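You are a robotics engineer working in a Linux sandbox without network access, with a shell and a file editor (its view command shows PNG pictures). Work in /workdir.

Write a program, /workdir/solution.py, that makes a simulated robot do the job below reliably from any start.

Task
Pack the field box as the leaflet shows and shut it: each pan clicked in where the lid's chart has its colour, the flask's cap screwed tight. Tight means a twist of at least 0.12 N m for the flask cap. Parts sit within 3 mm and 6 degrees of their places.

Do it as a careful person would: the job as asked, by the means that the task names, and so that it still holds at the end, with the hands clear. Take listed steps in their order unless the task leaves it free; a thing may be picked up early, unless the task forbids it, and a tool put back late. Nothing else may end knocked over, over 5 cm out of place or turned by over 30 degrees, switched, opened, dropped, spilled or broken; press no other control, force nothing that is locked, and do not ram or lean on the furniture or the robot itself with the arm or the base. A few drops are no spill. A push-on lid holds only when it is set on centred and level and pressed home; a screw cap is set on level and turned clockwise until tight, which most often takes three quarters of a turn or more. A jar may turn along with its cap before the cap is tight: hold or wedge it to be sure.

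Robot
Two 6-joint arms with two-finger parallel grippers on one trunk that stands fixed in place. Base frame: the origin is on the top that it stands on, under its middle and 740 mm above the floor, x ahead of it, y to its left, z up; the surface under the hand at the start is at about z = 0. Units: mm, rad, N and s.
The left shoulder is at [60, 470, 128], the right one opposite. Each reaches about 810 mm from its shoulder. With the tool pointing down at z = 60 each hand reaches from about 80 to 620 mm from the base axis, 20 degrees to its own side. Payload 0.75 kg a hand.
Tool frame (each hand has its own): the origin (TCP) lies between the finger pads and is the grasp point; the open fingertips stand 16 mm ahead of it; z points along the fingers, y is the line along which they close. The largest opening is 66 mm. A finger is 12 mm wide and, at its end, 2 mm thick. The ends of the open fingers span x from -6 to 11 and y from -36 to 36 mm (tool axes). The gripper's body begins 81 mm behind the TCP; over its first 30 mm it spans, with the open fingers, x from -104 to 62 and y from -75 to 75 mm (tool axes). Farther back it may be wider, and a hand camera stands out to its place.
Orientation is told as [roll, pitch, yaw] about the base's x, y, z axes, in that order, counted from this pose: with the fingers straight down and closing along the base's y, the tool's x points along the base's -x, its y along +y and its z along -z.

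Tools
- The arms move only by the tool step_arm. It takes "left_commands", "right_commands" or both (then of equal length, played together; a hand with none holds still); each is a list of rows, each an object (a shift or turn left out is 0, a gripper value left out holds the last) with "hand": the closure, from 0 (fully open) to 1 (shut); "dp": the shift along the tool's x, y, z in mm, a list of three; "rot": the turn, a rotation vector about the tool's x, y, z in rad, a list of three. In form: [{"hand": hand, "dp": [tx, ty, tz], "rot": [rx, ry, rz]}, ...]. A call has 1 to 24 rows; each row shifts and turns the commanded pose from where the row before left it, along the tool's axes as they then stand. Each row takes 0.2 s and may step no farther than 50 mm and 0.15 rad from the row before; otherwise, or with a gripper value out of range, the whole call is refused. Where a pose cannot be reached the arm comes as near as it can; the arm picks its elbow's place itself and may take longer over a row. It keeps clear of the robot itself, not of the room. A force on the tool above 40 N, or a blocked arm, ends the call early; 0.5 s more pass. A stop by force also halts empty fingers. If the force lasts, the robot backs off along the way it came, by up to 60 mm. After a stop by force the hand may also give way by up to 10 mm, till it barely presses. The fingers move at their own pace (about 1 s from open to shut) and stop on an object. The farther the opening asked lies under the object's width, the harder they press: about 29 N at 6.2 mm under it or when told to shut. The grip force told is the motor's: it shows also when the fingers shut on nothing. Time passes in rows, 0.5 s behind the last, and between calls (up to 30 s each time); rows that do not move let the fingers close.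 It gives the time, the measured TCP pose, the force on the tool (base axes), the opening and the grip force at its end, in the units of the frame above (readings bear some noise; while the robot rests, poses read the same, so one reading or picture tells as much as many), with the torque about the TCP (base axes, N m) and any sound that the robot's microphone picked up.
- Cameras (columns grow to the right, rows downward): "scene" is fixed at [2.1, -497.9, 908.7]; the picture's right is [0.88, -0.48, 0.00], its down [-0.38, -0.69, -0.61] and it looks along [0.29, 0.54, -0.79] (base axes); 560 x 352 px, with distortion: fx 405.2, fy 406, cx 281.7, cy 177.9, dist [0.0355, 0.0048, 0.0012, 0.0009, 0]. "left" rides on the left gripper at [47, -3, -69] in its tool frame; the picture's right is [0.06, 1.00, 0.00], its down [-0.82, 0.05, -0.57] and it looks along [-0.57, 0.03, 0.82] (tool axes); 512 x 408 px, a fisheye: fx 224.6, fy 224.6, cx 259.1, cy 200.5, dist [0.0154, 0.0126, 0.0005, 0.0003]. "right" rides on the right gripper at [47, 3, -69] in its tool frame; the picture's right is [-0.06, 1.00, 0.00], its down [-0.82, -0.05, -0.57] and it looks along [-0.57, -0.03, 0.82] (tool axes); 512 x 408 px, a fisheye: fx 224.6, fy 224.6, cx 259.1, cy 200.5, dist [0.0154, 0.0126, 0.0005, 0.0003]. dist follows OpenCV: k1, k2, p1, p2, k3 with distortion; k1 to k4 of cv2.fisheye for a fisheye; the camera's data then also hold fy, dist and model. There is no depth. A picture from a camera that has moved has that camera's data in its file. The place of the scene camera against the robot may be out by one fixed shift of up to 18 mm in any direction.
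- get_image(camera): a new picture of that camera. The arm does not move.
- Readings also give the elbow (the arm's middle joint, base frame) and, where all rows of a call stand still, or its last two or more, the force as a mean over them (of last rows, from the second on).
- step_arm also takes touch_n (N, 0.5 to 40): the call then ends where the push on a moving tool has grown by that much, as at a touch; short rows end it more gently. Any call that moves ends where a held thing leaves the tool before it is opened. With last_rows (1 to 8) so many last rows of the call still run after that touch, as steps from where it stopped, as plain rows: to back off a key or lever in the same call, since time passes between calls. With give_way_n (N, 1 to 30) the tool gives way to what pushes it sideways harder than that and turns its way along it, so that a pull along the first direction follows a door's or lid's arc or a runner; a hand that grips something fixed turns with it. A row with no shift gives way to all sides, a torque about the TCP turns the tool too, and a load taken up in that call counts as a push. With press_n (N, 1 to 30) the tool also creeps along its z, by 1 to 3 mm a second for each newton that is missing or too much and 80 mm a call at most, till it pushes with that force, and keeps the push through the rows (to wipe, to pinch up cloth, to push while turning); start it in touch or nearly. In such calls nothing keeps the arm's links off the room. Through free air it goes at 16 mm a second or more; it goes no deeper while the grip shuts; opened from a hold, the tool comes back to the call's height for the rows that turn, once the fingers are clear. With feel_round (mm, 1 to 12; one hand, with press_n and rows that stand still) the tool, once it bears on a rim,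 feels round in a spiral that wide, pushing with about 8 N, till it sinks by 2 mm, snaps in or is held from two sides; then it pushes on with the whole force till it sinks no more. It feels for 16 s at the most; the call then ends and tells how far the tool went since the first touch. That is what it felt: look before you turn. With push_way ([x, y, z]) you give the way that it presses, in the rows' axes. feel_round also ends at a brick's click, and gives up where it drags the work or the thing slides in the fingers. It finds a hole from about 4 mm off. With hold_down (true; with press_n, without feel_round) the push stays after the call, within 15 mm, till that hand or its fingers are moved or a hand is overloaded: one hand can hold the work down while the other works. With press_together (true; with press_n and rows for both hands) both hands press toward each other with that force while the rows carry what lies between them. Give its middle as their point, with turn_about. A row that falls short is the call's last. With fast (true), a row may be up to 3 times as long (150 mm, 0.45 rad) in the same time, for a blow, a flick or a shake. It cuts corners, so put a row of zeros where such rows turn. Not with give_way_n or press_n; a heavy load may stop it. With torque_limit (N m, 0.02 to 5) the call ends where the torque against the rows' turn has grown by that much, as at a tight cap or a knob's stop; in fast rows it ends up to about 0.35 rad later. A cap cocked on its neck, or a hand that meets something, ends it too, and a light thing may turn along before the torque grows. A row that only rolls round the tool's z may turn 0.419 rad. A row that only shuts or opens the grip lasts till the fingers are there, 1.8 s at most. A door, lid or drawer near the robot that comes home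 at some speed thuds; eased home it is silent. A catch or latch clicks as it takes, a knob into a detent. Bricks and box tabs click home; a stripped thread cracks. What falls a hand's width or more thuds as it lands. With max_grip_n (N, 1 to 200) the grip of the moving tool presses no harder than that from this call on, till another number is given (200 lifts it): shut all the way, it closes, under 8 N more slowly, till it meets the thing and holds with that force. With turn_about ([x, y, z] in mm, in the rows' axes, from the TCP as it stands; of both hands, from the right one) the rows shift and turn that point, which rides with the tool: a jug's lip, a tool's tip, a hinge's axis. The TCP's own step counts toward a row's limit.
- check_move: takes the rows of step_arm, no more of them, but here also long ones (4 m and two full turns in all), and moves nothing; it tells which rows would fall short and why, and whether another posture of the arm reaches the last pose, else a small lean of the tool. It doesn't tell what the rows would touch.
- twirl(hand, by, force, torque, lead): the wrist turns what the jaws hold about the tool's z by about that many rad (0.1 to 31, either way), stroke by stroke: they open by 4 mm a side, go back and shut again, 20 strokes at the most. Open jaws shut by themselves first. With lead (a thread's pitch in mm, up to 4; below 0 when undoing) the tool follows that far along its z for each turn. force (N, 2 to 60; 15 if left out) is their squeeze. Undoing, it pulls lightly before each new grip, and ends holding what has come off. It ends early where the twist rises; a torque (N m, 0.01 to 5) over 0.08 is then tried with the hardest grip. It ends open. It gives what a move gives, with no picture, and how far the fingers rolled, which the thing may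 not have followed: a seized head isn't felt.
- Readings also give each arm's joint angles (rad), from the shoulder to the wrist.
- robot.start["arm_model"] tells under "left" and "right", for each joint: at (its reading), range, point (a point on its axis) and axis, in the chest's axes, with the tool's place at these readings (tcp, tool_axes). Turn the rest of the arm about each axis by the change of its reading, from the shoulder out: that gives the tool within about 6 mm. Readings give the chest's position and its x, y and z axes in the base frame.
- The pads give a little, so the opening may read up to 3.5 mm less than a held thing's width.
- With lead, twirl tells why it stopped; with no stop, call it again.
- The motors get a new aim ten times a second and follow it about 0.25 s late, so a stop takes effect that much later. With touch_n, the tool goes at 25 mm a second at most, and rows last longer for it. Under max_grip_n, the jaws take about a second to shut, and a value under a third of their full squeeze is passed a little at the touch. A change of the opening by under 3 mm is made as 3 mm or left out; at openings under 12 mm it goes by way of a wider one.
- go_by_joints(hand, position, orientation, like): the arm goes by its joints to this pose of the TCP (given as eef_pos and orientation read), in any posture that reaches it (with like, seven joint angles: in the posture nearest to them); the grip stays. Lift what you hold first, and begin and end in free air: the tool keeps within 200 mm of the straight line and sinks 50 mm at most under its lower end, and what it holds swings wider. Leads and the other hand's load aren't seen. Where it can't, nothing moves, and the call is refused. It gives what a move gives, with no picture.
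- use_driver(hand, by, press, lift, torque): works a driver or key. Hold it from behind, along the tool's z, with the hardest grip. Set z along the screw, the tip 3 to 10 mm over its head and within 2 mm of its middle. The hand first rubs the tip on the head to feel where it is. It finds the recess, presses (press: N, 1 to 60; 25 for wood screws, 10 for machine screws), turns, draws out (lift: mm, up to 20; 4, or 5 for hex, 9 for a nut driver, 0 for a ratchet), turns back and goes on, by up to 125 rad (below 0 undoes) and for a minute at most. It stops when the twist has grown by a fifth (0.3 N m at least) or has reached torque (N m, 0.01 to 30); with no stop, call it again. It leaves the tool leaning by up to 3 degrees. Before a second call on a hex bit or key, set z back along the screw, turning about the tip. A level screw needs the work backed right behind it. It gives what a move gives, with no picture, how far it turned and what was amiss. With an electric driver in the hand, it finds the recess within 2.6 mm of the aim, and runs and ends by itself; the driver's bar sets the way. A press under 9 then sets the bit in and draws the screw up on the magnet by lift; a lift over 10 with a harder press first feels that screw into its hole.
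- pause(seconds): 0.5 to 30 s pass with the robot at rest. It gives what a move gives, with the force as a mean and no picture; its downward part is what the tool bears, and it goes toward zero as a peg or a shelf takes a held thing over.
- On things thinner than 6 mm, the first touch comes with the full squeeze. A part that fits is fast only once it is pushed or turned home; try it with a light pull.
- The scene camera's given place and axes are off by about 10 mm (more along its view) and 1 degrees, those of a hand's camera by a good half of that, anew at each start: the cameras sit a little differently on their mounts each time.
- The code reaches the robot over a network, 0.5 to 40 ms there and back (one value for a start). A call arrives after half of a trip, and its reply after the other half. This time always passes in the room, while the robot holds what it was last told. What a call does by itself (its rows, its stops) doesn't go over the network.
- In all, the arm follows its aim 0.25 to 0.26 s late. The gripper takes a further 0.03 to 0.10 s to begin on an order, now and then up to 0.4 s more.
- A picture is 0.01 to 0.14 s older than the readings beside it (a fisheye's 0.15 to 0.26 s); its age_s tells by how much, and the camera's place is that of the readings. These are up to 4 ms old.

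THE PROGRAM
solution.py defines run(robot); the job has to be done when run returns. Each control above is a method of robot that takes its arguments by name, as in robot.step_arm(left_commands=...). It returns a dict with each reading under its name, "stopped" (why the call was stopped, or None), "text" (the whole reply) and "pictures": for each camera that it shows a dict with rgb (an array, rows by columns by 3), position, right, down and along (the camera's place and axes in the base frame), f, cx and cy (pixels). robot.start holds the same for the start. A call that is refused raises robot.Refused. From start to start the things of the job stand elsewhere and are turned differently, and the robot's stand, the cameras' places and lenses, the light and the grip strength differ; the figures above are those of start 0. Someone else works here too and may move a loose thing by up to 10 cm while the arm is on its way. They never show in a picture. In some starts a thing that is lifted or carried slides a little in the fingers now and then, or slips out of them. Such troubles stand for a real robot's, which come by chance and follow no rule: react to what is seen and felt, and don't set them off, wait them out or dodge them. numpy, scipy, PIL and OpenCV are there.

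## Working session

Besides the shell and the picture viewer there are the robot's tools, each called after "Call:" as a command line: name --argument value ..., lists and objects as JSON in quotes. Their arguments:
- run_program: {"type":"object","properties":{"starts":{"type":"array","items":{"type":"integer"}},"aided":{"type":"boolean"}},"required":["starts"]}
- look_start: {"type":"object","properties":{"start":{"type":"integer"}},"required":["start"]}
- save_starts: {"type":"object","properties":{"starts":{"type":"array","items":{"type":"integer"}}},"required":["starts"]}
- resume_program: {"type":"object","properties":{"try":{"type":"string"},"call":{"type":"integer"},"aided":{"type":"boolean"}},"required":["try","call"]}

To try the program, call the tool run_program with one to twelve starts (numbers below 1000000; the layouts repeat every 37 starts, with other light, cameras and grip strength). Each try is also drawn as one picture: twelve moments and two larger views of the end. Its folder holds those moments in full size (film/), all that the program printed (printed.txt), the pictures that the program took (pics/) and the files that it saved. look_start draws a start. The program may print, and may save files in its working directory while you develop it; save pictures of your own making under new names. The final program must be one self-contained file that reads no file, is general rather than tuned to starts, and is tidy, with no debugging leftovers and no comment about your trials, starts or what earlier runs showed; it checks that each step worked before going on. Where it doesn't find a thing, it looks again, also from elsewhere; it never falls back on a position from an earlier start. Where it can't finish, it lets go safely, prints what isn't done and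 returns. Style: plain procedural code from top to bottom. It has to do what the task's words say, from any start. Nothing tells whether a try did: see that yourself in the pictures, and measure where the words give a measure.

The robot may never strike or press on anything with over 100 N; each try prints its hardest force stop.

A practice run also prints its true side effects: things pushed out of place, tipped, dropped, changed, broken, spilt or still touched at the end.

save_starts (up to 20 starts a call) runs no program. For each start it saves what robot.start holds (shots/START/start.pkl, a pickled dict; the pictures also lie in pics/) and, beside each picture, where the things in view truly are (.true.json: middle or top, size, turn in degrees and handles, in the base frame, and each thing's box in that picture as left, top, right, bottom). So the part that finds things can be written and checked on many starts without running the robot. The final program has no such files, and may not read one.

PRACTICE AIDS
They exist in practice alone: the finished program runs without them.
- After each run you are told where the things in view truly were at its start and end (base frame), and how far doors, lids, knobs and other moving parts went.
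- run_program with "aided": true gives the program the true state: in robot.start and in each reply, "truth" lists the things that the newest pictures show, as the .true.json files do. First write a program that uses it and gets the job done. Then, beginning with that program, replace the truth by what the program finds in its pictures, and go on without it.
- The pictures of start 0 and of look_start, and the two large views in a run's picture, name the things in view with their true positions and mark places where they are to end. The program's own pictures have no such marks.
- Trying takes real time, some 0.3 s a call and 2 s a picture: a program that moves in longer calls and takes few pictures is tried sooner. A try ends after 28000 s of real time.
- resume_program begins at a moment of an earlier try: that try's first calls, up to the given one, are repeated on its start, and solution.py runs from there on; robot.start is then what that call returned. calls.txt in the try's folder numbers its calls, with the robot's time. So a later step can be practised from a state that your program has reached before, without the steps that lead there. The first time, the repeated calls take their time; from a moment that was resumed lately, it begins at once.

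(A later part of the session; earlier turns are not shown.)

```bash
cd /workdir; grep -v "settle\|path 0 20" runs/021*/log.txt | tail -n +13 | cut -c1-190 | sed 's/array//; s/  */ /g'
```

```text
 37.8 ===== tangerine pan
 37.8 plan tangerine pan 0.20 0.20 ('left', 7) [-0. -3.5 6. 2.22 2.22 0. ] None
 66.0 path 0 11.86 [20. 20.]
 70.6 look 9 left [302.27 279.28 52.72]
 70.6 seen tangerine pan 0.99 [-2.55 -0.01 -0.02] ([300.0, 282.0, 11.0], -86.0, 0, [4.0, 17.0], ([-259.41, 50.08, 11. ]))
 74.6 closed 30.80 27.00
 76.4 path 7 1.50 [20. 19.68]
 79.9 look 10 left [271.04 110.79 52.73]
 79.9 sight 1.00 [ 0.01 -0.21 0.31 -0.28 -0.13 -0.22] (108, 118, ([ 0.2 , 1.18, -0.01, 0.5 , 0.07, -0.82]))
 84.0 look 11 left [291.76 90.05 16.2 ]
 84.0 sight 1.00 [-0.03 -0.02 -0.02 0.02 0.28 -0.19] (99, 112, ([ 0.31, 0.83, -0.15, 0.59, 0.33, -0.52]))
 84.0 hover [ 0.87 0.26 6.29 0.49 1.09 -0.12] [ 0.03 -3.29 5.06] ([298.0, 96.0, 18.0], -88.0, 1, [11.0, 25.0], ([-73.59, 41.59, 18. ]))
 88.0 lower [ 0.08 0.01 3.83 0.54 0.33 -0.11] [-2.35 3.2 0.61]
 89.1 lower [ 1.36 -2.58 3.31 -0.29 -0.07 -0.2 ] [ 1.05 -2.12 5.41]
 90.4 press [-0.1 0.06 -0.05] [ 0.71 -1.53 8.9 ]
 91.7 press [-0.22 0.04 -0.25] [ 1.11 -1.55 14.32]
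 93.0 press [ 0.2 0.4 -1.16] [ 1.64 -3.31 18.85]
 94.3 press [ 0.2 0.4 -1.26] [ 2.58 -4.31 24.61]
 95.5 press [ 0.09 0.4 -1.26] [ 2.83 -4.73 26.46]
 96.4 look 12 left [292.72 88.11 12.35]
 96.4 sight 1.00 [-0.02 0.49 1.59 -1.63 0.15 0.52] (98, 110, ([ 0.41, 0.34, 0.08, 0.38, 0.24, -0.37]))
 96.4 hover [ 1.54 -1.25 3.75 -2.51 -0.12 0.94] [-0. -3.88 3.36] ([298.0, 94.0, 14.0], -87.0, 3, [7.0, 21.0], ([-71.59, 41.52, 14. ]))
 97.4 look 13 left [291.51 89.21 20.8 ]
 97.4 sight 1.00 [-0.02 0.01 -0. 0. 0.14 -0.03] (99, 112, ([ 0.75, -0.67, 0.08, 0.23, -0.02, -1.05]))
 97.4 hover [-0.86 0.55 12.35 -0.41 -0.13 0.45] [ 0.01 -3.89 3.36] ([297.0, 94.0, 23.0], -88.0, 1, [16.0, 30.0], ([-73.34, 38.29, 23. ]))
 101.4 lower [ 0.48 -0.68 2.37 -0.06 -0.18 0.07] [-1.63 3. 3.94]
 102.6 lower [ 0.44 -0.69 2.38 -0.06 -0.06 -0.05] [-1.13 2.39 6.49]
 103.9 press [ 0.01 -0.11 -0.25] [-2.79 4.68 14.83]
 105.2 press [ 0.01 -0.25 -0.36] [-1.37 1.96 21.78]
 106.3 press [ 0.01 -0.15 -0.46] [-0.06 0.87 23.75]
 107.4 step ['heard: snap'] None
 107.4 press [-0.38 0.42 -1.47] [-1.25 2.75 25.66]
 111.3 look 14 left [269.9 110.16 47.59]
 111.3 after tangerine pan True 1.00 [-0.05 0.01 0.01 -0.22 0.42 -0.09] ([298.0, 94.0, 12.0], -89.0, 0, [5.0, 18.0], ([-73.33, 39.29, 12. ]))
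 111.3 ===== opera pan
 111.3 plan opera pan 0.27 0.27 ('left', 0) [ 0. 3.5 6. 2.22 -2.22 -0. ] None
 112.6 path 10 2.64 [20. 20.]
 117.1 look 15 left [380.38 334.42 59.9 ]
 117.1 seen opera pan 1.00 [ 0.05 -1.92 -1.04] ([384.0, 338.0, 11.0], -96.0, 0, [4.0, 17.0], ([-315.79, 129.53, 11. ]))
 120.7 closed 30.80 26.50
 122.5 path 13 2.32 [20. 20.]
 127.8 look 16 left [268.86 57.37 51.19]
 127.8 sight 1.00 [ 0.01 0.23 0.17 0.13 -0.06 0.13] (118, 127, ([ 0.41, -0.24, -0.05, -0.03, -0.08, -0.46]))
 131.9 look 17 left [294.47 34.83 16.53]
 131.9 sight 1.00 [-0.02 0.05 -0.06 -0.07 0.21 0.08] (91, 104, ([ 0.66, 0.07, 0.38, 1.19, -0.06, -0.53]))
 131.9 hover [-0.87 -0.4 5.29 -0.32 -0.29 0.22] [0.01 3.23 5.91] ([300.0, 40.0, 17.0], -88.0, 1, [10.0, 24.0], ([-19.3 , 40.34, 17. ]))
 134.1 lower [-0.09 0.17 1.34 0.45 0.68 -0.24] [-2.09 3.84 3.3 ]
 135.2 lower [ 0.16 0.17 1.33 0.44 0.57 -0.24] [-2.87 4.22 4.63]
 136.4 lower [ 0.22 -0.02 1.23 0.45 0.56 0.45] [-4.48 7.67 7.46]
 137.7 press [ 0.01 -0. -0.1 ] [-3.39 5.2 14.84]
 139.0 press [-0.14 -0. -0.29] [-2.27 4.32 19.74]
 140.3 step ['heard: snap'] None
 140.3 press [-0.44 0.2 -1.17] [-4.35 5.89 22.14]
 144.2 look 18 left [272.96 56.32 48.39]
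 144.2 after opera pan True 1.00 [ 0.18 0.05 0.03 0.4 -0.32 -0.09] ([300.0, 40.0, 12.0], -88.0, 0, [5.0, 18.0], ([-19.3 , 40.34, 12. ]))
 144.2 ===== black pan
 144.2 plan black pan 0.04 0.04 ('left', 7) [-0. -3.5 6. 2.22 2.22 0. ] None
 145.4 path 4 1.39 [20. 20.]
 148.9 look 19 left [241.74 341.43 54.82]
 148.9 seen black pan 0.95 [-3.56 -1.49 2.41] None
 152.0 closed 30.80 27.40
 153.9 path 4 4.15 [20. 20.]
 157.7 look 20 left [240.85 6.91 54.72]
 157.7 sight 1.00 [ 0.09 0.38 -0.1 0.06 -0.28 0.35] (94, 104, ([ 0.43, -0.14, 0.27, 0.16, 0.39, 0.06]))
 160.8 look 21 left [244.8 5.5 18.28]
 160.8 sight 1.00 [ 0. -0.04 -0.12 0.13 -0.01 0.1 ] (84, 92, ([ 0.34, -0.02, 0.36, 0.02, 0.47, -1.32]))
 160.8 hover [ 0.32 -0.21 6.48 0. 0.43 0.3 ] [-0.09 -3.82 6.52] None
 163.9 lower [-0.04 -0.37 1.52 0.24 0.64 -0.1 ] [-0.91 1.88 1.25]
 165.1 lower [ 0.14 -0.01 0.63 0.36 0.62 0.24] [-2.75 5.64 4.19]
 166.2 lower [ 0.18 -0.07 0.63 0.26 0.75 0.36] [-2.03 4.57 6.88]
 167.5 press [-0.05 0.09 0.01] [-1.5 3.74 11.75]
 168.8 step ['heard: snap'] None
 168.8 press [-0.44 0.41 -1.67] [-2.7 4.82 16.45]
 172.7 look 22 left [244.32 6.85 52.36]
 172.7 after black pan True 1.00 [ 0.09 -0.33 -1.73 1.34 0.45 -0.38] None
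 172.7 ===== flask
 172.7 plan flask 3.34 3.34 ('right', 7) [-0. -3.5 7.5 2.22 2.22 0. ] None
 172.7 path 3 1.81 [20. 20.]
 182.0 path 0 12.76 [20. 20.]
 186.5 look 23 right [ 350.41 -214. 59.9 ]
 186.5 seen flask 0.99 [-1.93 -4.26 6.17] ([370.0, -191.0, 18.0], -87.0, 0, [4.0, 31.0], ([212.89, 106.3 , 18. ]))
 191.0 closed 41.00 27.00
 192.8 path 10 1.50 [20. 16.19]
 204.6 look 24 right [292.86 -85.59 71.16]
 204.6 sight 0.70 [ 0.07 0.03 1.53 -0.71 -1.08 0.32] (97, 101, ([-0.87, 1.22, 0.82, -0.66, -0.22, -0.68]))
 206.8 look 25 right [299.4 -84.18 21.1 ]
 206.8 sight 0.53 [-0.3 -0.58 -0.36 2.76 1.07 -0.92] (84, 87, ([-0.35, 0.27, 0.62, -0.4 , -0.28, 0.1 ]))
 206.8 hover [-0.37 -0.03 10.29 2.84 0.94 -0.94] [ 0.25 -2.71 6.41] ([305.0, -83.0, 27.0], -179.0, 1, [13.0, 40.0], ([103.77, 43.2 , 27. ]))
 209.1 lower [-0.11 -0.24 3.31 0.01 -0.11 -0.22] [-2.21 -3.07 1.02]
 210.2 lower [-0.01 -0.04 3.31 0.01 -0.11 -0.22] [-4.41 -4.65 6.7 ]
 211.1 look 26 right [299.89 -84.6 14.09]
 211.1 sight 0.55 [ 0.1 -3. 0.24 0.47 0.02 -0.07] (81, 86, ([-0.11, 0.23, 0.54, -0.25, -0.03, 0.51]))
 211.1 down ([306.0, -83.0, 20.0], -178.0, 2, [5.0, 34.0], ([103.79, 44.2 , 20. ]))
 214.2 look 27 right [297.6 -83.99 64.3 ]
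 214.2 after flask False 0.87 [-0.25 -0.11 1.85 12.13 2.47 -0.58] ([305.0, -83.0, 19.0], -178.0, 0, [5.0, 32.0], ([103.77, 43.2 , 19. ]))
 214.2 ===== sponge
 214.2 plan sponge 0.12 0.12 ('right', 14) [3.5 0. 9. 0. 3.14 0. ] None
 215.8 path 10 2.63 [18.91 20. ]
 221.7 look 28 right [ 379.48 -338.73 64.38]
 221.7 seen sponge 0.97 [-3.13 0.49 1.27] ([379.0, -340.0, 15.0], -82.0, 0, [4.0, 26.0], ([362.02, 112.7 , 15. ]))
 226.5 closed 23.80 4.40
 228.4 path 7 18.66 [20. 20.]
 232.6 look 29 right [246.66 -78.62 63.03]
 232.6 sight 0.66 [ 1.04 -3.7 0.59 -0.67 -0.04 -0.39] (89, 98, ([-0.52, 0. , -0.26, -0.69, -0.52, -0.35]))
 235.8 look 30 right [245.92 -84.48 20.53]
 235.8 sight 0.68 [-0.21 -0.17 0.24 -0.13 -0.01 -0.53] (71, 91, ([-0.11, -0.12, 0.32, -0.31, -0.35, -0.52]))
 235.8 hover [-1.27 -0.76 8.91 0.06 0.44 -0.47] [2.61 3.81 7.38] ([248.0, -86.0, 26.0], -88.0, 2, [14.0, 37.0], ([105.77, -13.85, 26. ]))
 239.9 lower [ 0.38 2.12 4.4 0.32 0.48 -0.08] [0.11 0.15 1.67]
 241.0 lower [ 0.25 -0.17 -0.06 -0.61 0.27 -0.25] [-0.23 -0.38 0.94]
 241.9 look 31 right [245.59 -83.37 11.52]
 241.9 sight 0.67 [ 0.12 0.04 -0.02 0.62 -0.04 0.76] (64, 86, ([-0.32, 0.18, 0.58, 0.09, -0.25, -0.22]))
 241.9 down ([247.0, -85.0, 17.0], -88.0, 2, [5.0, 28.0], ([104.76, -14.83, 17. ]))
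 245.0 look 32 right [243.83 -84.81 60.89]
 245.0 after sponge False 0.92 [-1.13 0.94 -1.97 0.33 4.7 -0.46] ([250.0, -85.0, 16.0], -89.0, 0, [5.0, 27.0], ([104.81, -11.83, 16. ]))
 245.0 ===== tube
 245.0 plan tube 5.56 5.56 ('left', 12) [-6.03 0. 4.75 3.03 -0. 0.81] None
 245.0 path 0 17.61 [20. 20.]
 251.6 path 4 1.50 [20. 19.62]
 260.6 look 33 left [373.76 226.25 57.33]
 260.6 seen tube 0.87 [ 4.68 -1.66 -1.59] ([384.0, 227.0, 12.0], -87.0, 5, [3.0, 21.0], ([-204.8 , 127.59, 12. ]))
 264.4 closed 17.90 11.20
 266.3 path 13 1.93 [17.39 20. ]
 271.1 look 34 left [280.17 -37.37 54.04]
 271.1 sight 0.53 [ 1.82 -0.28 1.65 -0.08 -0.88 0.84] (82, 87, ([ 0. , -0.46, 0.86, 0.89, 0.31, 1.01]))
 274.2 look 35 left [281.22 -37.56 16.4 ]
 274.2 sight 0.79 [-1.09 0.5 3.89 -0.4 -0.21 -0.73] (61, 72, ([-0.43, -0.51, 0.71, 1.23, 0.15, 0.91]))
 274.2 hover [-0.33 0.55 13.07 -0.45 -0.35 -0.48] [-6.32 -0.19 -1.37] ([287.0, -35.0, 22.0], -89.0, 6, [13.0, 31.0], ([55.46, 26.04, 22. ]))
 277.3 lower [ 0.06 0.04 4.03 -0.71 -0.2 0.24] [-1.54 4. 3.76]
 279.0 lower [ 0.15 -0.34 4.09 -0.39 -0.51 -0.08] [-4.51 11.22 9.95]
 280.8 look 36 left [282.23 -37.53 10.17]
 280.8 sight 0.53 [-0.06 -0.77 -0.06 -0.09 -0.31 2.69] (58, 69, ([-0.24, -0.08, 0.46, 0.61, 0.29, 0.75]))
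 280.8 hover [-0.13 -0.29 7.02 0.03 -0.18 2.92] [-6.24 0.87 -1.27] ([287.0, -35.0, 16.0], -89.0, 5, [7.0, 25.0], ([55.46, 26.04, 16. ]))
 286.7 lower [ 0.86 -2.39 7.64 -0.35 -0.81 0.22] [-0.04 -0.25 1.53]
 287.8 lower [ 0.28 -0.31 3.95 0.4 -0.73 0.13] [-0.08 0.98 3.37]
 289.6 look 37 left [282.72 -36.99 6.89]
 289.6 sight 0.47 [ 0.39 -0.31 -1.23 0.02 0.21 0.11] (51, 63, ([-0.21, -0.22, 0.19, 0.53, 0.06, 0.7 ]))
 289.6 hover [ 0.23 -0.07 2.69 0.53 0.15 0.03] [-6.63 1.19 -0.06] ([287.0, -35.0, 13.0], -92.0, 5, [4.0, 22.0], ([55.46, 26.04, 13. ]))
 293.6 lower [ 0.08 -0.02 3.07 -0.01 -0.07 -0.46] [ 1.04 -7.26 -1.38]
 294.8 lower [ 0.7 -1.61 2.69 -0.58 -0.24 -0.36] [0.13 0.73 0.13]
 295.9 lower [ 0.35 -1.36 2.47 -0.51 -0.14 -0.22] [-0.4 0.5 2.61]
 296.8 look 38 left [283.08 -38.96 6.65]
 296.8 sight 0.58 [ 1.04 -0.51 -3.52 0.33 0.72 0.36] (52, 62, ([-0.36, 0.03, -0.36, 0.38, 0.18, 0.67]))
 296.8 down ([287.0, -36.0, 13.0], -92.0, 6, [4.0, 22.0], ([56.46, 26.02, 13. ]))
 304.7 look 39 left [278.32 -38.67 58.25]
 304.7 after tube False 0.89 [ 0.54 -1.65 -1.46 -0.89 5.89 -2.85] ([286.0, -35.0, 13.0], -93.0, 5, [4.0, 22.0], ([56.45, 25.02, 13. ]))
 304.7 ===== brush
 304.7 plan brush 0.23 0.23 ('right', 7) [-3.5 0. 1.5 3.14 -0. 0. ] None
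 304.7 path 7 2.58 [20. 20.]
 319.5 look 40 right [ 200.01 -273.91 59.87]
 319.5 seen brush 0.94 [ 3.9 0.65 -1.75] ([204.0, -275.0, 18.0], -87.0, 5, [12.0, 23.0], ([294.98, -61.16, 18. ]))
 324.0 closed 9.80 27.20
 328.8 look 41 right [206.84 66.78 54.05]
 328.8 sight 0.89 [ 1.07 -0.26 5.45 0.32 -2.94 -0.49] (75, 84, ([ 0.17, 0.26, -0.41, -0.95, 0.14, -0.48]))
 331.9 look 42 right [209.14 67.34 15. ]
 331.9 sight 0.91 [-1.83 -0.03 0.16 0. -2.14 -0.36] (63, 69, ([ 0.23, 0.24, -0.42, -1.12, 0.59, -0.41]))
 331.9 hover [-1.51 -0.35 9.33 -0.21 -2.07 -0.25] [-3.06 0.21 -3.59] ([207.0, 66.0, 22.0], -89.0, 3, [14.0, 30.0], ([-45.92, -52.21, 22. ]))
 337.8 lower [-0.01 0.87 7.31 0.11 -0.05 -0.06] [0.79 3.14 1.06]
 338.9 lower [-0.06 1.9 6.81 0.28 -0.17 -0.02] [-0.14 0.52 1.6 ]
 340.0 lower [-0.14 0.49 4.31 -0.3 -0.33 0.09] [-1.19 -1.87 0.95]
 341.2 lower [-0.33 0.37 2.62 -0.42 -0.39 0.08] [-2.11 -5.65 4.6 ]
 342.3 lower [-0.23 0.47 2.62 -0.42 -0.39 0.08] [-1.56 -5.26 6.31]
 343.2 look 43 right [208.63 66.32 8.51]
 343.2 sight 0.95 [-0.79 0.16 -0.25 0.83 -3.49 -0.07] (51, 61, ([ 0.2 , 0.15, -0.03, -0.86, 0.45, -0.56]))
 343.2 down ([207.0, 65.0, 16.0], -88.0, 1, [10.0, 21.0], ([-44.92, -52.22, 16. ]))
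 346.3 look 44 right [209.11 67.11 59.17]
 346.3 after brush False 0.95 [-0.51 -0.14 3.17 2.62 -5.54 0.41] ([207.0, 65.0, 16.0], -88.0, 1, [10.0, 21.0], ([-44.92, -52.22, 16. ]))
 346.3 ===== eraser
 346.3 plan eraser 0.20 0.20 ('left', 0) [ 0. 3.5 7. 2.22 -2.22 -0. ] None
 346.3 path 0 18.78 [20. 20.]
 352.8 path 0 11.78 [20. 20.]
 356.8 look 45 left [385.53 283.09 57.44]
 356.8 seen eraser 0.99 [-0.3 0.9 -1.13] ([384.0, 282.0, 12.0], 0.0, 0, [4.0, 20.0], ([-258.8 , 128.54, 12. ]))
 360.3 closed 38.20 15.90
 362.1 path 13 14.52 [20. 20.]
 370.1 look 46 left [210.37 -68.32 55.24]
 370.1 sight 0.72 [ 0.5 0.28 -0.86 -0.72 -0.16 -0.06] (40, 40, ([-0.74, -0.46, -0.05, 0.32, -0.47, -0.36]))
 374.1 look 47 left [209.73 -66.26 18.43]
 374.1 sight 0.87 [-0.04 -0.17 0.12 -0.68 0.36 0.16] (21, 22, ([0.47, 0.16, 0.65, 0.26, 0.23, 0.55]))
 374.1 hover [-1.01 -1.33 7.96 -1.27 -0.17 -0.27] [-0.48 3.24 6.03] ([207.0, -64.0, 21.0], -89.0, 0, [13.0, 29.0], ([ 84.06, -54.48, 21. ]))
 380.9 lower [ 0.2 -0.5 3.78 -0.13 0.22 0.03] [-0.43 -0.1 1.2 ]
 382.0 lower [-0.11 0.2 0.82 0.06 0.44 -0.07] [-0.22 0.59 2.07]
 383.1 lower [-0.3 0.11 0.01 0.06 0.44 -0.19] [-1.71 4.91 3.25]
 384.0 look 48 left [210.85 -66.31 10.46]
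 384.0 sight 0.90 [-0.23 0.24 -0.36 -0.6 0.1 0.21] (20, 21, ([-0.13, 0.28, 0.08, 0.1 , 0.06, 0.37]))
 384.0 down ([208.0, -64.0, 13.0], -89.0, 1, [5.0, 21.0], ([ 84.08, -53.48, 13. ]))
 387.1 look 49 left [209.85 -64.17 52.31]
 387.1 after eraser False 0.96 [-0.67 0.44 0.85 -0.39 -0.88 -0.42] ([208.0, -64.0, 13.0], -89.0, 0, [5.0, 21.0], ([ 84.08, -53.48, 13. ]))
 387.1 ===== insert
 387.1 plan insert 0.59 0.59 ('right', 2) [3.45 0. 4.3 0. 2.97 0. ] None
 387.1 path 0 11.40 [20. 20.]
 399.7 look 50 right [ 271.61 -264.69 59.19]
 399.7 seen insert 0.86 [-29.78 -45.99 2.29] ([249.0, -312.0, 10.0], -86.0, 0, [4.0, 15.0], ([332.76, -16.81, 10. ]))
 399.7 plan insert 0.61 0.61 ('right', 2) [3.45 0. 4.3 0. 2.97 0. ] None
 403.1 look 51 right [ 245.64 -311.33 64.2 ]
 403.1 seen insert 0.88 [0.52 0.24 0.1 ] ([249.0, -312.0, 10.0], -86.0, 0, [4.0, 15.0], ([332.76, -16.81, 10. ]))
 407.0 closed 51.10 27.20
 408.8 path 7 10.23 [20. 20.]
 411.1 step [] stopped in row 4 (right hand): the held thing left the tool; the commanded pose is now the measured one
 411.1 put_in
 seat, gate = bring(hand, name, across)
 ~~~~~^^^^^^^^^^^^^^^^^^^^
 File "solution.py", line 1374, in bring
 travel(hand, way_in(hand, name, box_pose() @ seat, G, across + 5, near_seat(name))[1])
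 ~~~~~~^^^^^^^^^^^^^^^^^^^^^^^^^^^^^^^^^^^^^^^^^^^^^^^^^^^^^^^^^^^^^^^^^^^^^^^^^^^^^^^^
 File "solution.py", line 1185, in travel
 raise Trouble("the %s arm was stopped on its way: %s" % (hand, stopped))
<run_path>.Trouble: the right arm was stopped on its way: stopped in row 4 (right hand): the held thing left the tool; the commanded pose is now the measured one
```

```bash
cd /workdir && ls && wc -l src/*.py && cat mk.sh devlog.py
```

```text
base0.py
base1.py
dev.py
devlog.py
exp1.py
exp2.py
exp3.py
exp4.py
geo.py
kin.py
lib0.py
log.txt
mk.sh
pics
res.py
runs
sheet.py
shots
solution.py
src
start0
state.py
tmp
  296 src/a_math.py
  135 src/a_parts.py
  356 src/b_vision.py
  246 src/c_plan.py
  156 src/d_motion.py
  119 src/e_survey.py
  139 src/f_handle.py
 1447 total
cat src/[a-h]_*.py devlog.py "$@" > solution.py


import pickle, time
LOG = open('log.txt', 'w')
np.set_printoptions(precision=2, suppress=True, linewidth=220)
def note(*a):
    print('%6.1f' % W['reply']['time'], *[('%.2f' % x if isinstance(x, float) else x) for x in a], file=LOG, flush=True)
def dump(name):
    pickle.dump({k: v for k, v in W.items() if k != 'robot'}, open(name + '.pkl', 'wb'))
_look = look
def look(hand):
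    r = W["robot"].get_image(camera=hand); p = r["pictures"][hand]
    v = view_of(hand, p, W["reply"]); n = W['n'] = W.get('n', -1) + 1
    v['truth'] = W['truth'] = r.get('truth')
    keep = {k: x for k, x in W.items() if k not in ('robot', 'reply', 'views')}
    pickle.dump({'pic': p, 'r': {k: x for k, x in W['reply'].items() if k != 'pictures'}, 'truth': r.get('truth'), 'hand': hand, 'W': keep}, open('V_%d.pkl' % n, 'wb'))
    note('look', n, hand, tips(hand)[:3, 3])
    return v
def truth(name):
    for t in W.get('truth') or []:
        if name in t['name']:
            b = [x for x in W['truth'] if x['name'] == 'field box']
            c = apply(inv(flat(*b[0]['centre'][:2], np.radians(b[0]['yaw']))), t['centre']) if b else None
            return t['centre'], t['yaw'], t['tilt'], t['foot_top_z'], c
DEG = [1, 1, 1, 57.3, 57.3, 57.3]
```

```bash
cd /workdir && cat src/a_math.py src/a_parts.py
```

```text
"""Pack the field box as its leaflet shows and shut it.

Lengths are in mm and angles in rad. A pose is a 4x4 matrix. The box's frame has
its origin on the table under the box's middle, x to the right as seen from the
front and y toward the hinge. A part's frame has its origin under the part's
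middle and x along its length.
"""
import functools
import itertools
import operator

import cv2
import numpy as np
from scipy.ndimage import gaussian_filter1d, map_coordinates
from scipy.optimize import linear_sum_assignment
from scipy.spatial.transform import Rotation

inv = np.linalg.inv
norm = np.linalg.norm
first = operator.itemgetter(0)
PI = np.pi
HANDS = ("left", "right")

# Everything that the program learns while it runs.
W = {}


class Trouble(Exception):
    """A step did not work."""


# ---------------------------------------------------------------- geometry

def rot_x(a):
    c, s = np.cos(a), np.sin(a)
    return np.array([[1, 0, 0], [0, c, -s], [0, s, c]])


def rot_y(a):
    c, s = np.cos(a), np.sin(a)
    return np.array([[c, 0, s], [0, 1, 0], [-s, 0, c]])


def rot_z(a):
    c, s = np.cos(a), np.sin(a)
    return np.array([[c, -s, 0], [s, c, 0], [0, 0, 1]])


def pose(R=None, t=(0, 0, 0)):
    T = np.eye(4)
    if R is not None:
        T[:3, :3] = R
    T[:3, 3] = t
    return T


def flat(x, y, yaw, z=0.0):
    return pose(rot_z(yaw), (x, y, z))


def turn_of(R):
    return Rotation.from_matrix(R).as_rotvec()


def turned(v):
    return cv2.Rodrigues(np.asarray(v, float))[0]


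def from_vector(x):
    return pose(turned(x[3:6]), x[:3])


def to_vector(T):
    return np.r_[T[:3, 3], turn_of(T[:3, :3])]


def apply(T, points):
    return np.asarray(points, float) @ T[:3, :3].T + T[:3, 3]


def shifted(T, d):
    return pose(T[:3, :3], T[:3, 3] + d)


def raised(T, dz):
    return shifted(T, np.array([0, 0, dz]))


def yaw_of(T):
    return np.arctan2(T[1, 0], T[0, 0])


def tilt_of(T):
    return np.arccos(np.clip(abs(T[2, 2]), 0, 1))


def wrap(a, period=2 * PI):
    return (a + period / 2) % period - period / 2


def unit(v):
    return v / (norm(v, axis=-1, keepdims=True) + 1e-12)


def solve(residuals, x, prior, scale, rounds=4):
    """Robust Gauss-Newton fit. `prior` holds the spreads of x about zero.

    Returns x and its information matrix without the prior.
    """
    x = np.array(x, float)
    prior = np.asarray(prior, float)
    for _ in range(rounds):
        r = residuals(x)
        J = np.stack([(residuals(x + d) - r) / d.sum() for d in np.diag(prior * 1e-4)], 1)
        weight = 1 / (scale ** 2 + r ** 2)
        info = J.T @ (J * weight[:, None])
        x -= np.linalg.solve(info + np.diag(prior ** -2), J.T @ (r * weight) + x / prior ** 2)
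    return x, info


# -------------------------------------------------------------- kinematics

SHOULDER = {"left": np.array([60, 470, 127.9]), "right": np.array([60, -470, 127.9])}
DOWN = np.diag([-1.0, 1, -1])
UPPER_ARM, CRANK = np.hypot(59.55, 300), np.arctan2(59.55, 300)
FOREARM, WRIST_TO_TCP, TCP_TO_TIP = 300.0, 199.7, 16.0
TIP = pose(t=(0, 0, TCP_TO_TIP))
JOINT_LOW = np.array([-2.9, -1.7, 0.36, -2.6, 0.25, -2.9])
JOINT_HIGH = np.array([2.9, 1.18, 3.0, 2.6, 2.1, 2.9])


def arm_points(shoulder, q):
    """The elbow, the wrist and the pose of the fingertips' middle."""
    R = rot_z(q[0]) @ rot_y(q[1])
    elbow = shoulder + R @ [59.55, 0, 300]
    R = R @ rot_y(q[2])
    wrist = elbow + R[:, 2] * FOREARM
    R = R @ rot_z(q[3]) @ rot_y(q[4]) @ rot_z(q[5])
    return elbow, wrist, pose(R, wrist + R[:, 2] * (WRIST_TO_TCP + TCP_TO_TIP))


def forward(shoulder, q):
    return arm_points(shoulder, q)[2]


def backward(shoulder, T):
    """The joint angles, elbow up, that put the fingertips at T."""
    w = T[:3, 3] - (WRIST_TO_TCP + TCP_TO_TIP) * T[:3, 2] - shoulder
    swing = np.arctan2(w[1], w[0])
    cosine = (w @ w - UPPER_ARM ** 2 - FOREARM ** 2) / (2 * UPPER_ARM * FOREARM)
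    bend = np.arccos(np.clip(cosine, -1, 1))
    lean = np.arctan2(np.hypot(w[0], w[1]), w[2]) - np.arctan2(
        FOREARM * np.sin(bend), UPPER_ARM + FOREARM * np.cos(bend))
    M = (rot_z(swing) @ rot_y(lean + bend)).T @ T[:3, :3]
    return np.array([swing, lean - CRANK, bend + CRANK, np.arctan2(M[1, 2], M[0, 2]),
                     np.arccos(np.clip(M[2, 2], -1, 1)), np.arctan2(M[2, 1], -M[2, 0])])


def read_pose(hand, reply):
    R = Rotation.from_euler("xyz", reply[hand + "_orientation"]).as_matrix() @ DOWN
    return pose(R, reply[hand + "_eef_pos"]) @ TIP


def read_joints(hand, reply):
    return backward(SHOULDER[hand], read_pose(hand, reply))


# W["state"] holds what the pictures have taught: for each arm its true joint angles
# minus their readings and the shift of its shoulder, then the box's x, y and yaw.
ARM_SPREAD = [0.025, 0.02, 0.025, 0.05, 0.04, 0.05, 6, 6, 2]


def offsets(hand, state=None):
    return (W["state"] if state is None else state)[9 * HANDS.index(hand):][:6]


def shoulder_of(hand, state=None):
    return SHOULDER[hand] + (W["state"] if state is None else state)[9 * HANDS.index(hand) + 6:][:3]


def box_pose(state=None):
    return flat(*(W["state"] if state is None else state)[18:])


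def pose_at(hand, q):
    return forward(shoulder_of(hand), q)


def joints_for(hand, T):
    return backward(shoulder_of(hand), T)


def joints(hand):
    return read_joints(hand, W["reply"]) + offsets(hand)


def tips(hand):
    return pose_at(hand, joints(hand))


# ----------------------------------------------------------------- cameras

def project(lens, points):
    """Pixels of points given in a fisheye camera's frame."""
    k = lens["dist"]
    x, y, z = points[..., 0], points[..., 1], points[..., 2]
    r = np.hypot(x, y) + 1e-9
    a = np.arctan2(r, z)
    s = a * a
    gain = a * (1 + s * (k[0] + s * (k[1] + s * (k[2] + s * k[3])))) / r
    return np.stack([lens["cx"] + lens["f"] * gain * x, lens["cy"] + lens["fy"] * gain * y], -1)


def sample(image, pixels):
    """Bilinear samples of a float image at an array of pixels."""
    at = [pixels[..., 1], pixels[..., 0]]
    if image.ndim == 2:
        return map_coordinates(image, at, order=1, mode="nearest")
    return np.stack([sample(image[..., c], pixels) for c in range(image.shape[2])], -1)


def along(a, b, count):
    """Marks spread over a line. A mark is a point and the line's direction there."""
    a, b = np.array(a, float), np.array(b, float)
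    points = a + (b - a) * ((np.arange(count) + 0.5) / count)[:, None]
    return np.c_[points, np.tile(unit(b - a), (count, 1))]


def outline(x0, x1, y0, y1, z, spacing, corner=2.0):
    """Marks on a level rectangle, anticlockwise."""
    marks = []
    corners = np.array([[x0, y0, z], [x1, y0, z], [x1, y1, z], [x0, y1, z]], float)
    for a, b in zip(corners, np.roll(corners, -1, 0)):
        inset = corner * unit(b - a)
        marks.append(along(a + inset, b - inset, max(2, int(norm(b - a) / spacing))))
    return np.vstack(marks)


def ring(x, y, z, radius, count):
    """Marks on a level circle, anticlockwise."""
    a = np.arange(count) * 2 * PI / count
    return np.c_[x + radius * np.cos(a), y + radius * np.sin(a), 0 * a + z, -np.sin(a), np.cos(a), 0 * a]


def silhouette(points, eye, spacing=3.0):
    """Marks on the outline that a convex body shows to the eye, anticlockwise."""
    axis = unit(points.mean(0) - eye)
    right = unit(np.cross(axis, np.eye(3)[abs(axis).argmin()]))
    seen = (points - eye) @ np.c_[right, np.cross(axis, right), axis]
    hull = points[cv2.convexHull((seen[:, :2] / seen[:, 2:]).astype(np.float32),
                                 clockwise=True, returnPoints=False)[:, 0]]
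    sides = np.roll(hull, -1, 0) - hull
    ends = np.cumsum(norm(sides, axis=1))
    way = np.arange(spacing / 2, ends[-1], spacing)
    k = np.searchsorted(ends, way)
    return np.c_[hull[k] + sides[k] - unit(sides[k]) * (ends[k] - way)[:, None], unit(sides[k])]


def moved(T, marks):
    return np.c_[apply(T, marks[:, :3]), marks[:, 3:] @ T[:3, :3].T]


def line_pixels(lens, marks):
    """Pixels of marks given in the camera's frame, and the normals to their right."""
    pixels = project(lens, marks[:, :3])
    d = unit(project(lens, marks[:, :3] + 0.3 * marks[:, 3:]) - pixels)
    return pixels, np.c_[-d[:, 1], d[:, 0]]


def line_errors(lens, marks, found):
    pixels, normals = line_pixels(lens, marks)
    return ((found - pixels) * normals).sum(1)


def trace(lens, image, marks, reach, ridge=False):
    """Looks up to `reach` mm to either side of each mark for a bright ridge or a rising edge.

    Returns the pixels found and their contrast.
    """
    pixels, normals = line_pixels(lens, marks)
    scale = lens["f"] / norm(marks[:, :3], axis=1, keepdims=True)
    across, lengthwise = normals * scale, normals[:, ::-1] * [1, -1] * scale
    steps = np.arange(-reach - 4, reach + 4.01, 0.2)
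    line = pixels[:, None] + steps[None, :, None] * across[:, None]
    profile = np.mean([sample(image, line + s * lengthwise[:, None]) for s in (-2, -1, 0, 1, 2)], 0)
    sigma = 5 * max(1.1 if ridge else 0.4, 1 / np.median(scale))
    if ridge:
        response = -gaussian_filter1d(profile - profile.mean(1, keepdims=True), sigma, order=2) * sigma ** 2
    else:
        response = gaussian_filter1d(profile, sigma, order=1) * sigma
    before, middle, after = response[:, :-2], response[:, 1:-1], response[:, 2:]
    peak = (middle >= before) & (middle > after) & (abs(steps[1:-1]) <= reach)
    k = np.where(peak, middle, -np.inf).argmax(1)
    a, b, c = (r[np.arange(len(k)), k] for r in (before, middle, after))
    offset = steps[k + 1] + 0.1 * np.clip((a - c) / (a - 2 * b + c - 1e-9), -1, 1)
    return pixels + offset[:, None] * across, np.where(peak.any(1), b, 0)


# -------------------------------------------------------------- the things

def grid(x0, x1, y0, y1, z0=0, z1=0, spacing=1.0):
    """Points that fill a block."""
    axes = [np.linspace(a, b, int(np.ceil((b - a) / spacing)) + 1) for a, b in ((x0, x1), (y0, y1), (z0, z1))]
    return np.stack(np.meshgrid(*axes), -1).reshape(-1, 3)


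def rounded_block(length, width, height, radius):
    ball = unit(grid(-1, 1, -1, 1, -1, 1, 0.7)) * radius
    corners = np.array(list(itertools.product((-1, 1), repeat=3))) * (np.array([length, width, height]) / 2 - radius)
    return (corners[:, None] + ball).reshape(-1, 3) + [0, 0, height / 2]


def rod(sections, z):
    """A round body along x, from (x, radius) sections."""
    return np.vstack([ring(0, 0, x, radius, 24)[:, [2, 0, 1]] + [0, 0, z] for x, radius in sections])


def blob(length, width, x=0.0, gap=2.0):
    """A pattern: points inside a rectangle, and points round it."""
    around = grid(-length / 2 - gap - 5, length / 2 + gap + 5, -width / 2 - gap - 5, width / 2 + gap + 5)
    around = around[(abs(around[:, :2]) > [length / 2 + gap, width / 2 + gap]).any(1)]
    return grid(1 - length / 2, length / 2 - 1, 1 - width / 2, width / 2 - 1) + [x, 0, 0], around + [x, 0, 0]


def lines(marks):
    """A pattern of thin lines."""
    return np.vstack([marks[:, :3] + k * marks[:, 3:] for k in range(-4, 5)]), np.zeros((0, 3))


def rib_marks():
    """The middle lines of the ribs round the box's sockets."""
    marks = []
    edges = np.array([-113.87, -87.8, -60.8, -33.8, -6.8, 19.27])
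    for near, far in ((20.56, 55.65), (-29.8, 5.34)):
        marks += [along((x, near + 3, 7), (x, far - 3, 7), 4) for x in edges]
        marks += [along((a + 3, y, 7), (b - 3, y, 7), 3) for a, b in zip(edges, edges[1:]) for y in (near, far)]
    for socket in ((41.8, 68.1, -15.4, 63.5, 8.5), (83, 123.3, -30.5, 1.8, 8.5),
                   (61.8, 106, -67.3, -45.4, 8.3), (80, 126.8, 16.8, 63.6, 11)):
        marks.append(outline(*socket, 8, 3))
    return np.vstack(marks)


RIBS = rib_marks()
WELLS = np.vstack([outline(-67.2, 67.2, -25.2, 25.2, 11, 6, 3)]
                  + [along((x, -22, 11), (x, 22, 11), 8) for x in (-22.7, 22.7)])
FLOOR, TRAY_FLOOR, LID_OPEN = 4.0, 4.0, np.radians(108)
TRAY_HALF = np.array([134, 124])
PAN_SOCKETS = [flat(-101.3 + 27 * i, y, PI / 2, 5) for y in (38.1, -12.2) for i in range(5)]
CHART = np.array([[-90 + 44.5 * i, y, 25] for y in (-100, -48) for i in range(5)])

# A colour is a hue in degrees with the ranges of its saturation and of its brightness against white.
BLACK = (None, (0, 0.17), (0, 0.52))
PAINTS = {"lemon": (55, (0.3, 1), (0.7, 9)), "tangerine": (20, (0.45, 1), (0.88, 9)),
          "vermilion": (0, (0.46, 1), (0.6, 9)), "opera": (-30, (0.25, 1), (0.6, 9)),
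          "mauve": (-89, (0.28, 1), (0.3, 9)), "azure": (-132, (0.35, 1), (0.4, 9)),
          "lagoon": (-177, (0.42, 1), (0.4, 9)), "leaf green": (116, (0.33, 1), (0.3, 9)),
          "earth brown": (19, (0.25, 1), (0.25, 0.88)), "black": BLACK}
TRAY_RIM = (-135, (0.15, 1), (0.15, 1.1))

# size: length, width, height.  turns: in how many ways round it is the same.
# colour, pattern, level: what it is searched by, and at what height.
# shapes: convex bodies of that colour, whose outlines are fitted.
# grips: (axis along which the fingers close, place along x, opening, cost).
# hold: the height of the fingertips above its bottom.  squeeze: the grip force.
# seat: its place in the box.  entry: how far above its seat it meets the box.
PARTS = {name + " pan": dict(
    size=(32, 22, 13), turns=2, colour=colour, pattern=blob(29, 19), level=13,
    shapes=[grid(-14.65, 14.65, -9.63, 9.63, 13, 13, 99)], grips=[(0, 0, 32, 0), (1, 0, 22, 3)],
    hold=6.0, squeeze=200, seat=None, entry=3.0) for name, colour in PAINTS.items()}
PANS = list(PARTS)
PARTS.update({
    "flask": dict(
        size=(42, 42, 27), turns=4, colour=(-152, (0.25, 0.6), (0.2, 9)), pattern=blob(42, 42, gap=5), level=13,
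        shapes=[rounded_block(42, 42, 15, 2)], grips=[(0, 0, 42, 0), (1, 0, 42, 0)],
        hold=7.5, squeeze=200, seat=flat(103.4, 40.2, 0, FLOOR), entry=7.5),
    "cap": dict(
        size=(35, 35, 12), turns=12, colour=BLACK, pattern=blob(30, 30, gap=6), level=8,
        shapes=[np.vstack([ring(0, 0, z, 17.4, 48)[:, :3] for z in (0, 12)])], grips=[(0, 0, 35, 0)],
        hold=4.0, squeeze=200, seat=flat(103.4, 40.2, 0, FLOOR + 21), entry=6.0),
    "sponge": dict(
        size=(36, 28, 22), turns=2, colour=(45, (0.3, 1), (0.3, 9)), pattern=blob(36, 28, gap=6), level=13,
        shapes=[rounded_block(36, 28, 22, 3)], grips=[(0, 0, 36, 0), (1, 0, 28, 0)],
        hold=9.0, squeeze=8, seat=flat(103.15, -14.35, 0, FLOOR), entry=5.0),
    "tube": dict(
        size=(72, 22, 16), turns=1, colour=(None, (0, 0.6), (0, 0.55)), level=11,
        pattern=(np.vstack([grid(26, 35, -4, 4), grid(5, 12, -6, 6)]),
                 np.vstack([grid(-26, 1, -7, 7), grid(15, 22, -5, 5), grid(24, 38, 9, 12), grid(24, 38, -12, -9)])),
        shapes=[rod([(25, 5.5), (36, 5.5)], 8)], grips=[(1, -3, 18, 0)],
        hold=4.5, squeeze=12, seat=flat(54.95, 24.05, PI / 2, FLOOR), entry=5.0),
    "brush": dict(
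        size=(135, 11, 11), turns=1, colour=(1, (0.35, 1), (0.2, 9)), pattern=blob(104, 10, -15.5), level=14,
        shapes=[rod([(-67.5, 5.3), (36, 5.0)], 5.5)], grips=[(1, 0, 11, 0), (1, -50, 11, 1), (1, 12, 11, 0.3)],
        hold=1.5, squeeze=200, seat=flat(-46.5, -54.5, 0, 9.7), entry=6.0, rests=8.5),
    "eraser": dict(
        size=(40, 18, 16), turns=2, colour=(4, (0.18, 0.45), (0.4, 9)), pattern=blob(40, 18, gap=5), level=10,
        shapes=[rounded_block(40, 18, 16, 1.5)], grips=[(0, 0, 40, 0), (1, 0, 18, 0)],
        hold=7.0, squeeze=15, seat=flat(83.9, -56.35, 0, FLOOR), entry=5.0),
    "insert": dict(
        size=(162, 52, 11), turns=2, colour=None, pattern=lines(WELLS), level=11,
        shapes=[], grips=[(1, 0, 52, 0), (1, 22, 52, 0.5), (1, -22, 52, 0.5)],
        hold=3.0, squeeze=200, seat=flat(-47.3, 12.55, 0, FLOOR + 13.5), entry=14.0),
})


def solid(name, T, x0, x1, y0, y1, z0, z1):
    low, high = np.array([x0, y0, z0], float), np.array([x1, y1, z1], float)
    return name, T @ pose(t=(low + high) / 2), (high - low) / 2


def part_solids(name, T, grown=0.0):
    x, y, z = np.array(PARTS[name]["size"]) / [2, 2, 1] + grown
    if name == "flask":
        return [solid(name, T, -x, x, -y, y, 0, z - 12), solid(name, T, -14, 14, -14, 14, 0, z)]
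    return [solid(name, T, -x, x, -y, y, 0, z)]


def lid_pose(angle):
    """The lid's frame: on the hinge, with y and z as the box has them when it is shut."""
    return box_pose() @ pose(rot_x(-angle), (0, 74, 13))


def lid_solids():
    T = lid_pose(W["lid"])
    return [solid("lid", T, *block) for block in (
        (-133, 133, -147, 0, 24, 28), (-133, 133, -148, -143, 0, 28), (-133, 133, -4, 0, 0, 28),
        (-134, -130, -147, 0, 0, 28), (130, 134, -147, 0, 0, 28), (-20, 20, -155, -147, 2, 14))]


def place_of(name):
    """Where a part was last seen. Parts in the box are kept in the box's frame."""
    return box_pose() @ W["boxed"][name] if name in W["boxed"] else W["loose"].get(name)
```

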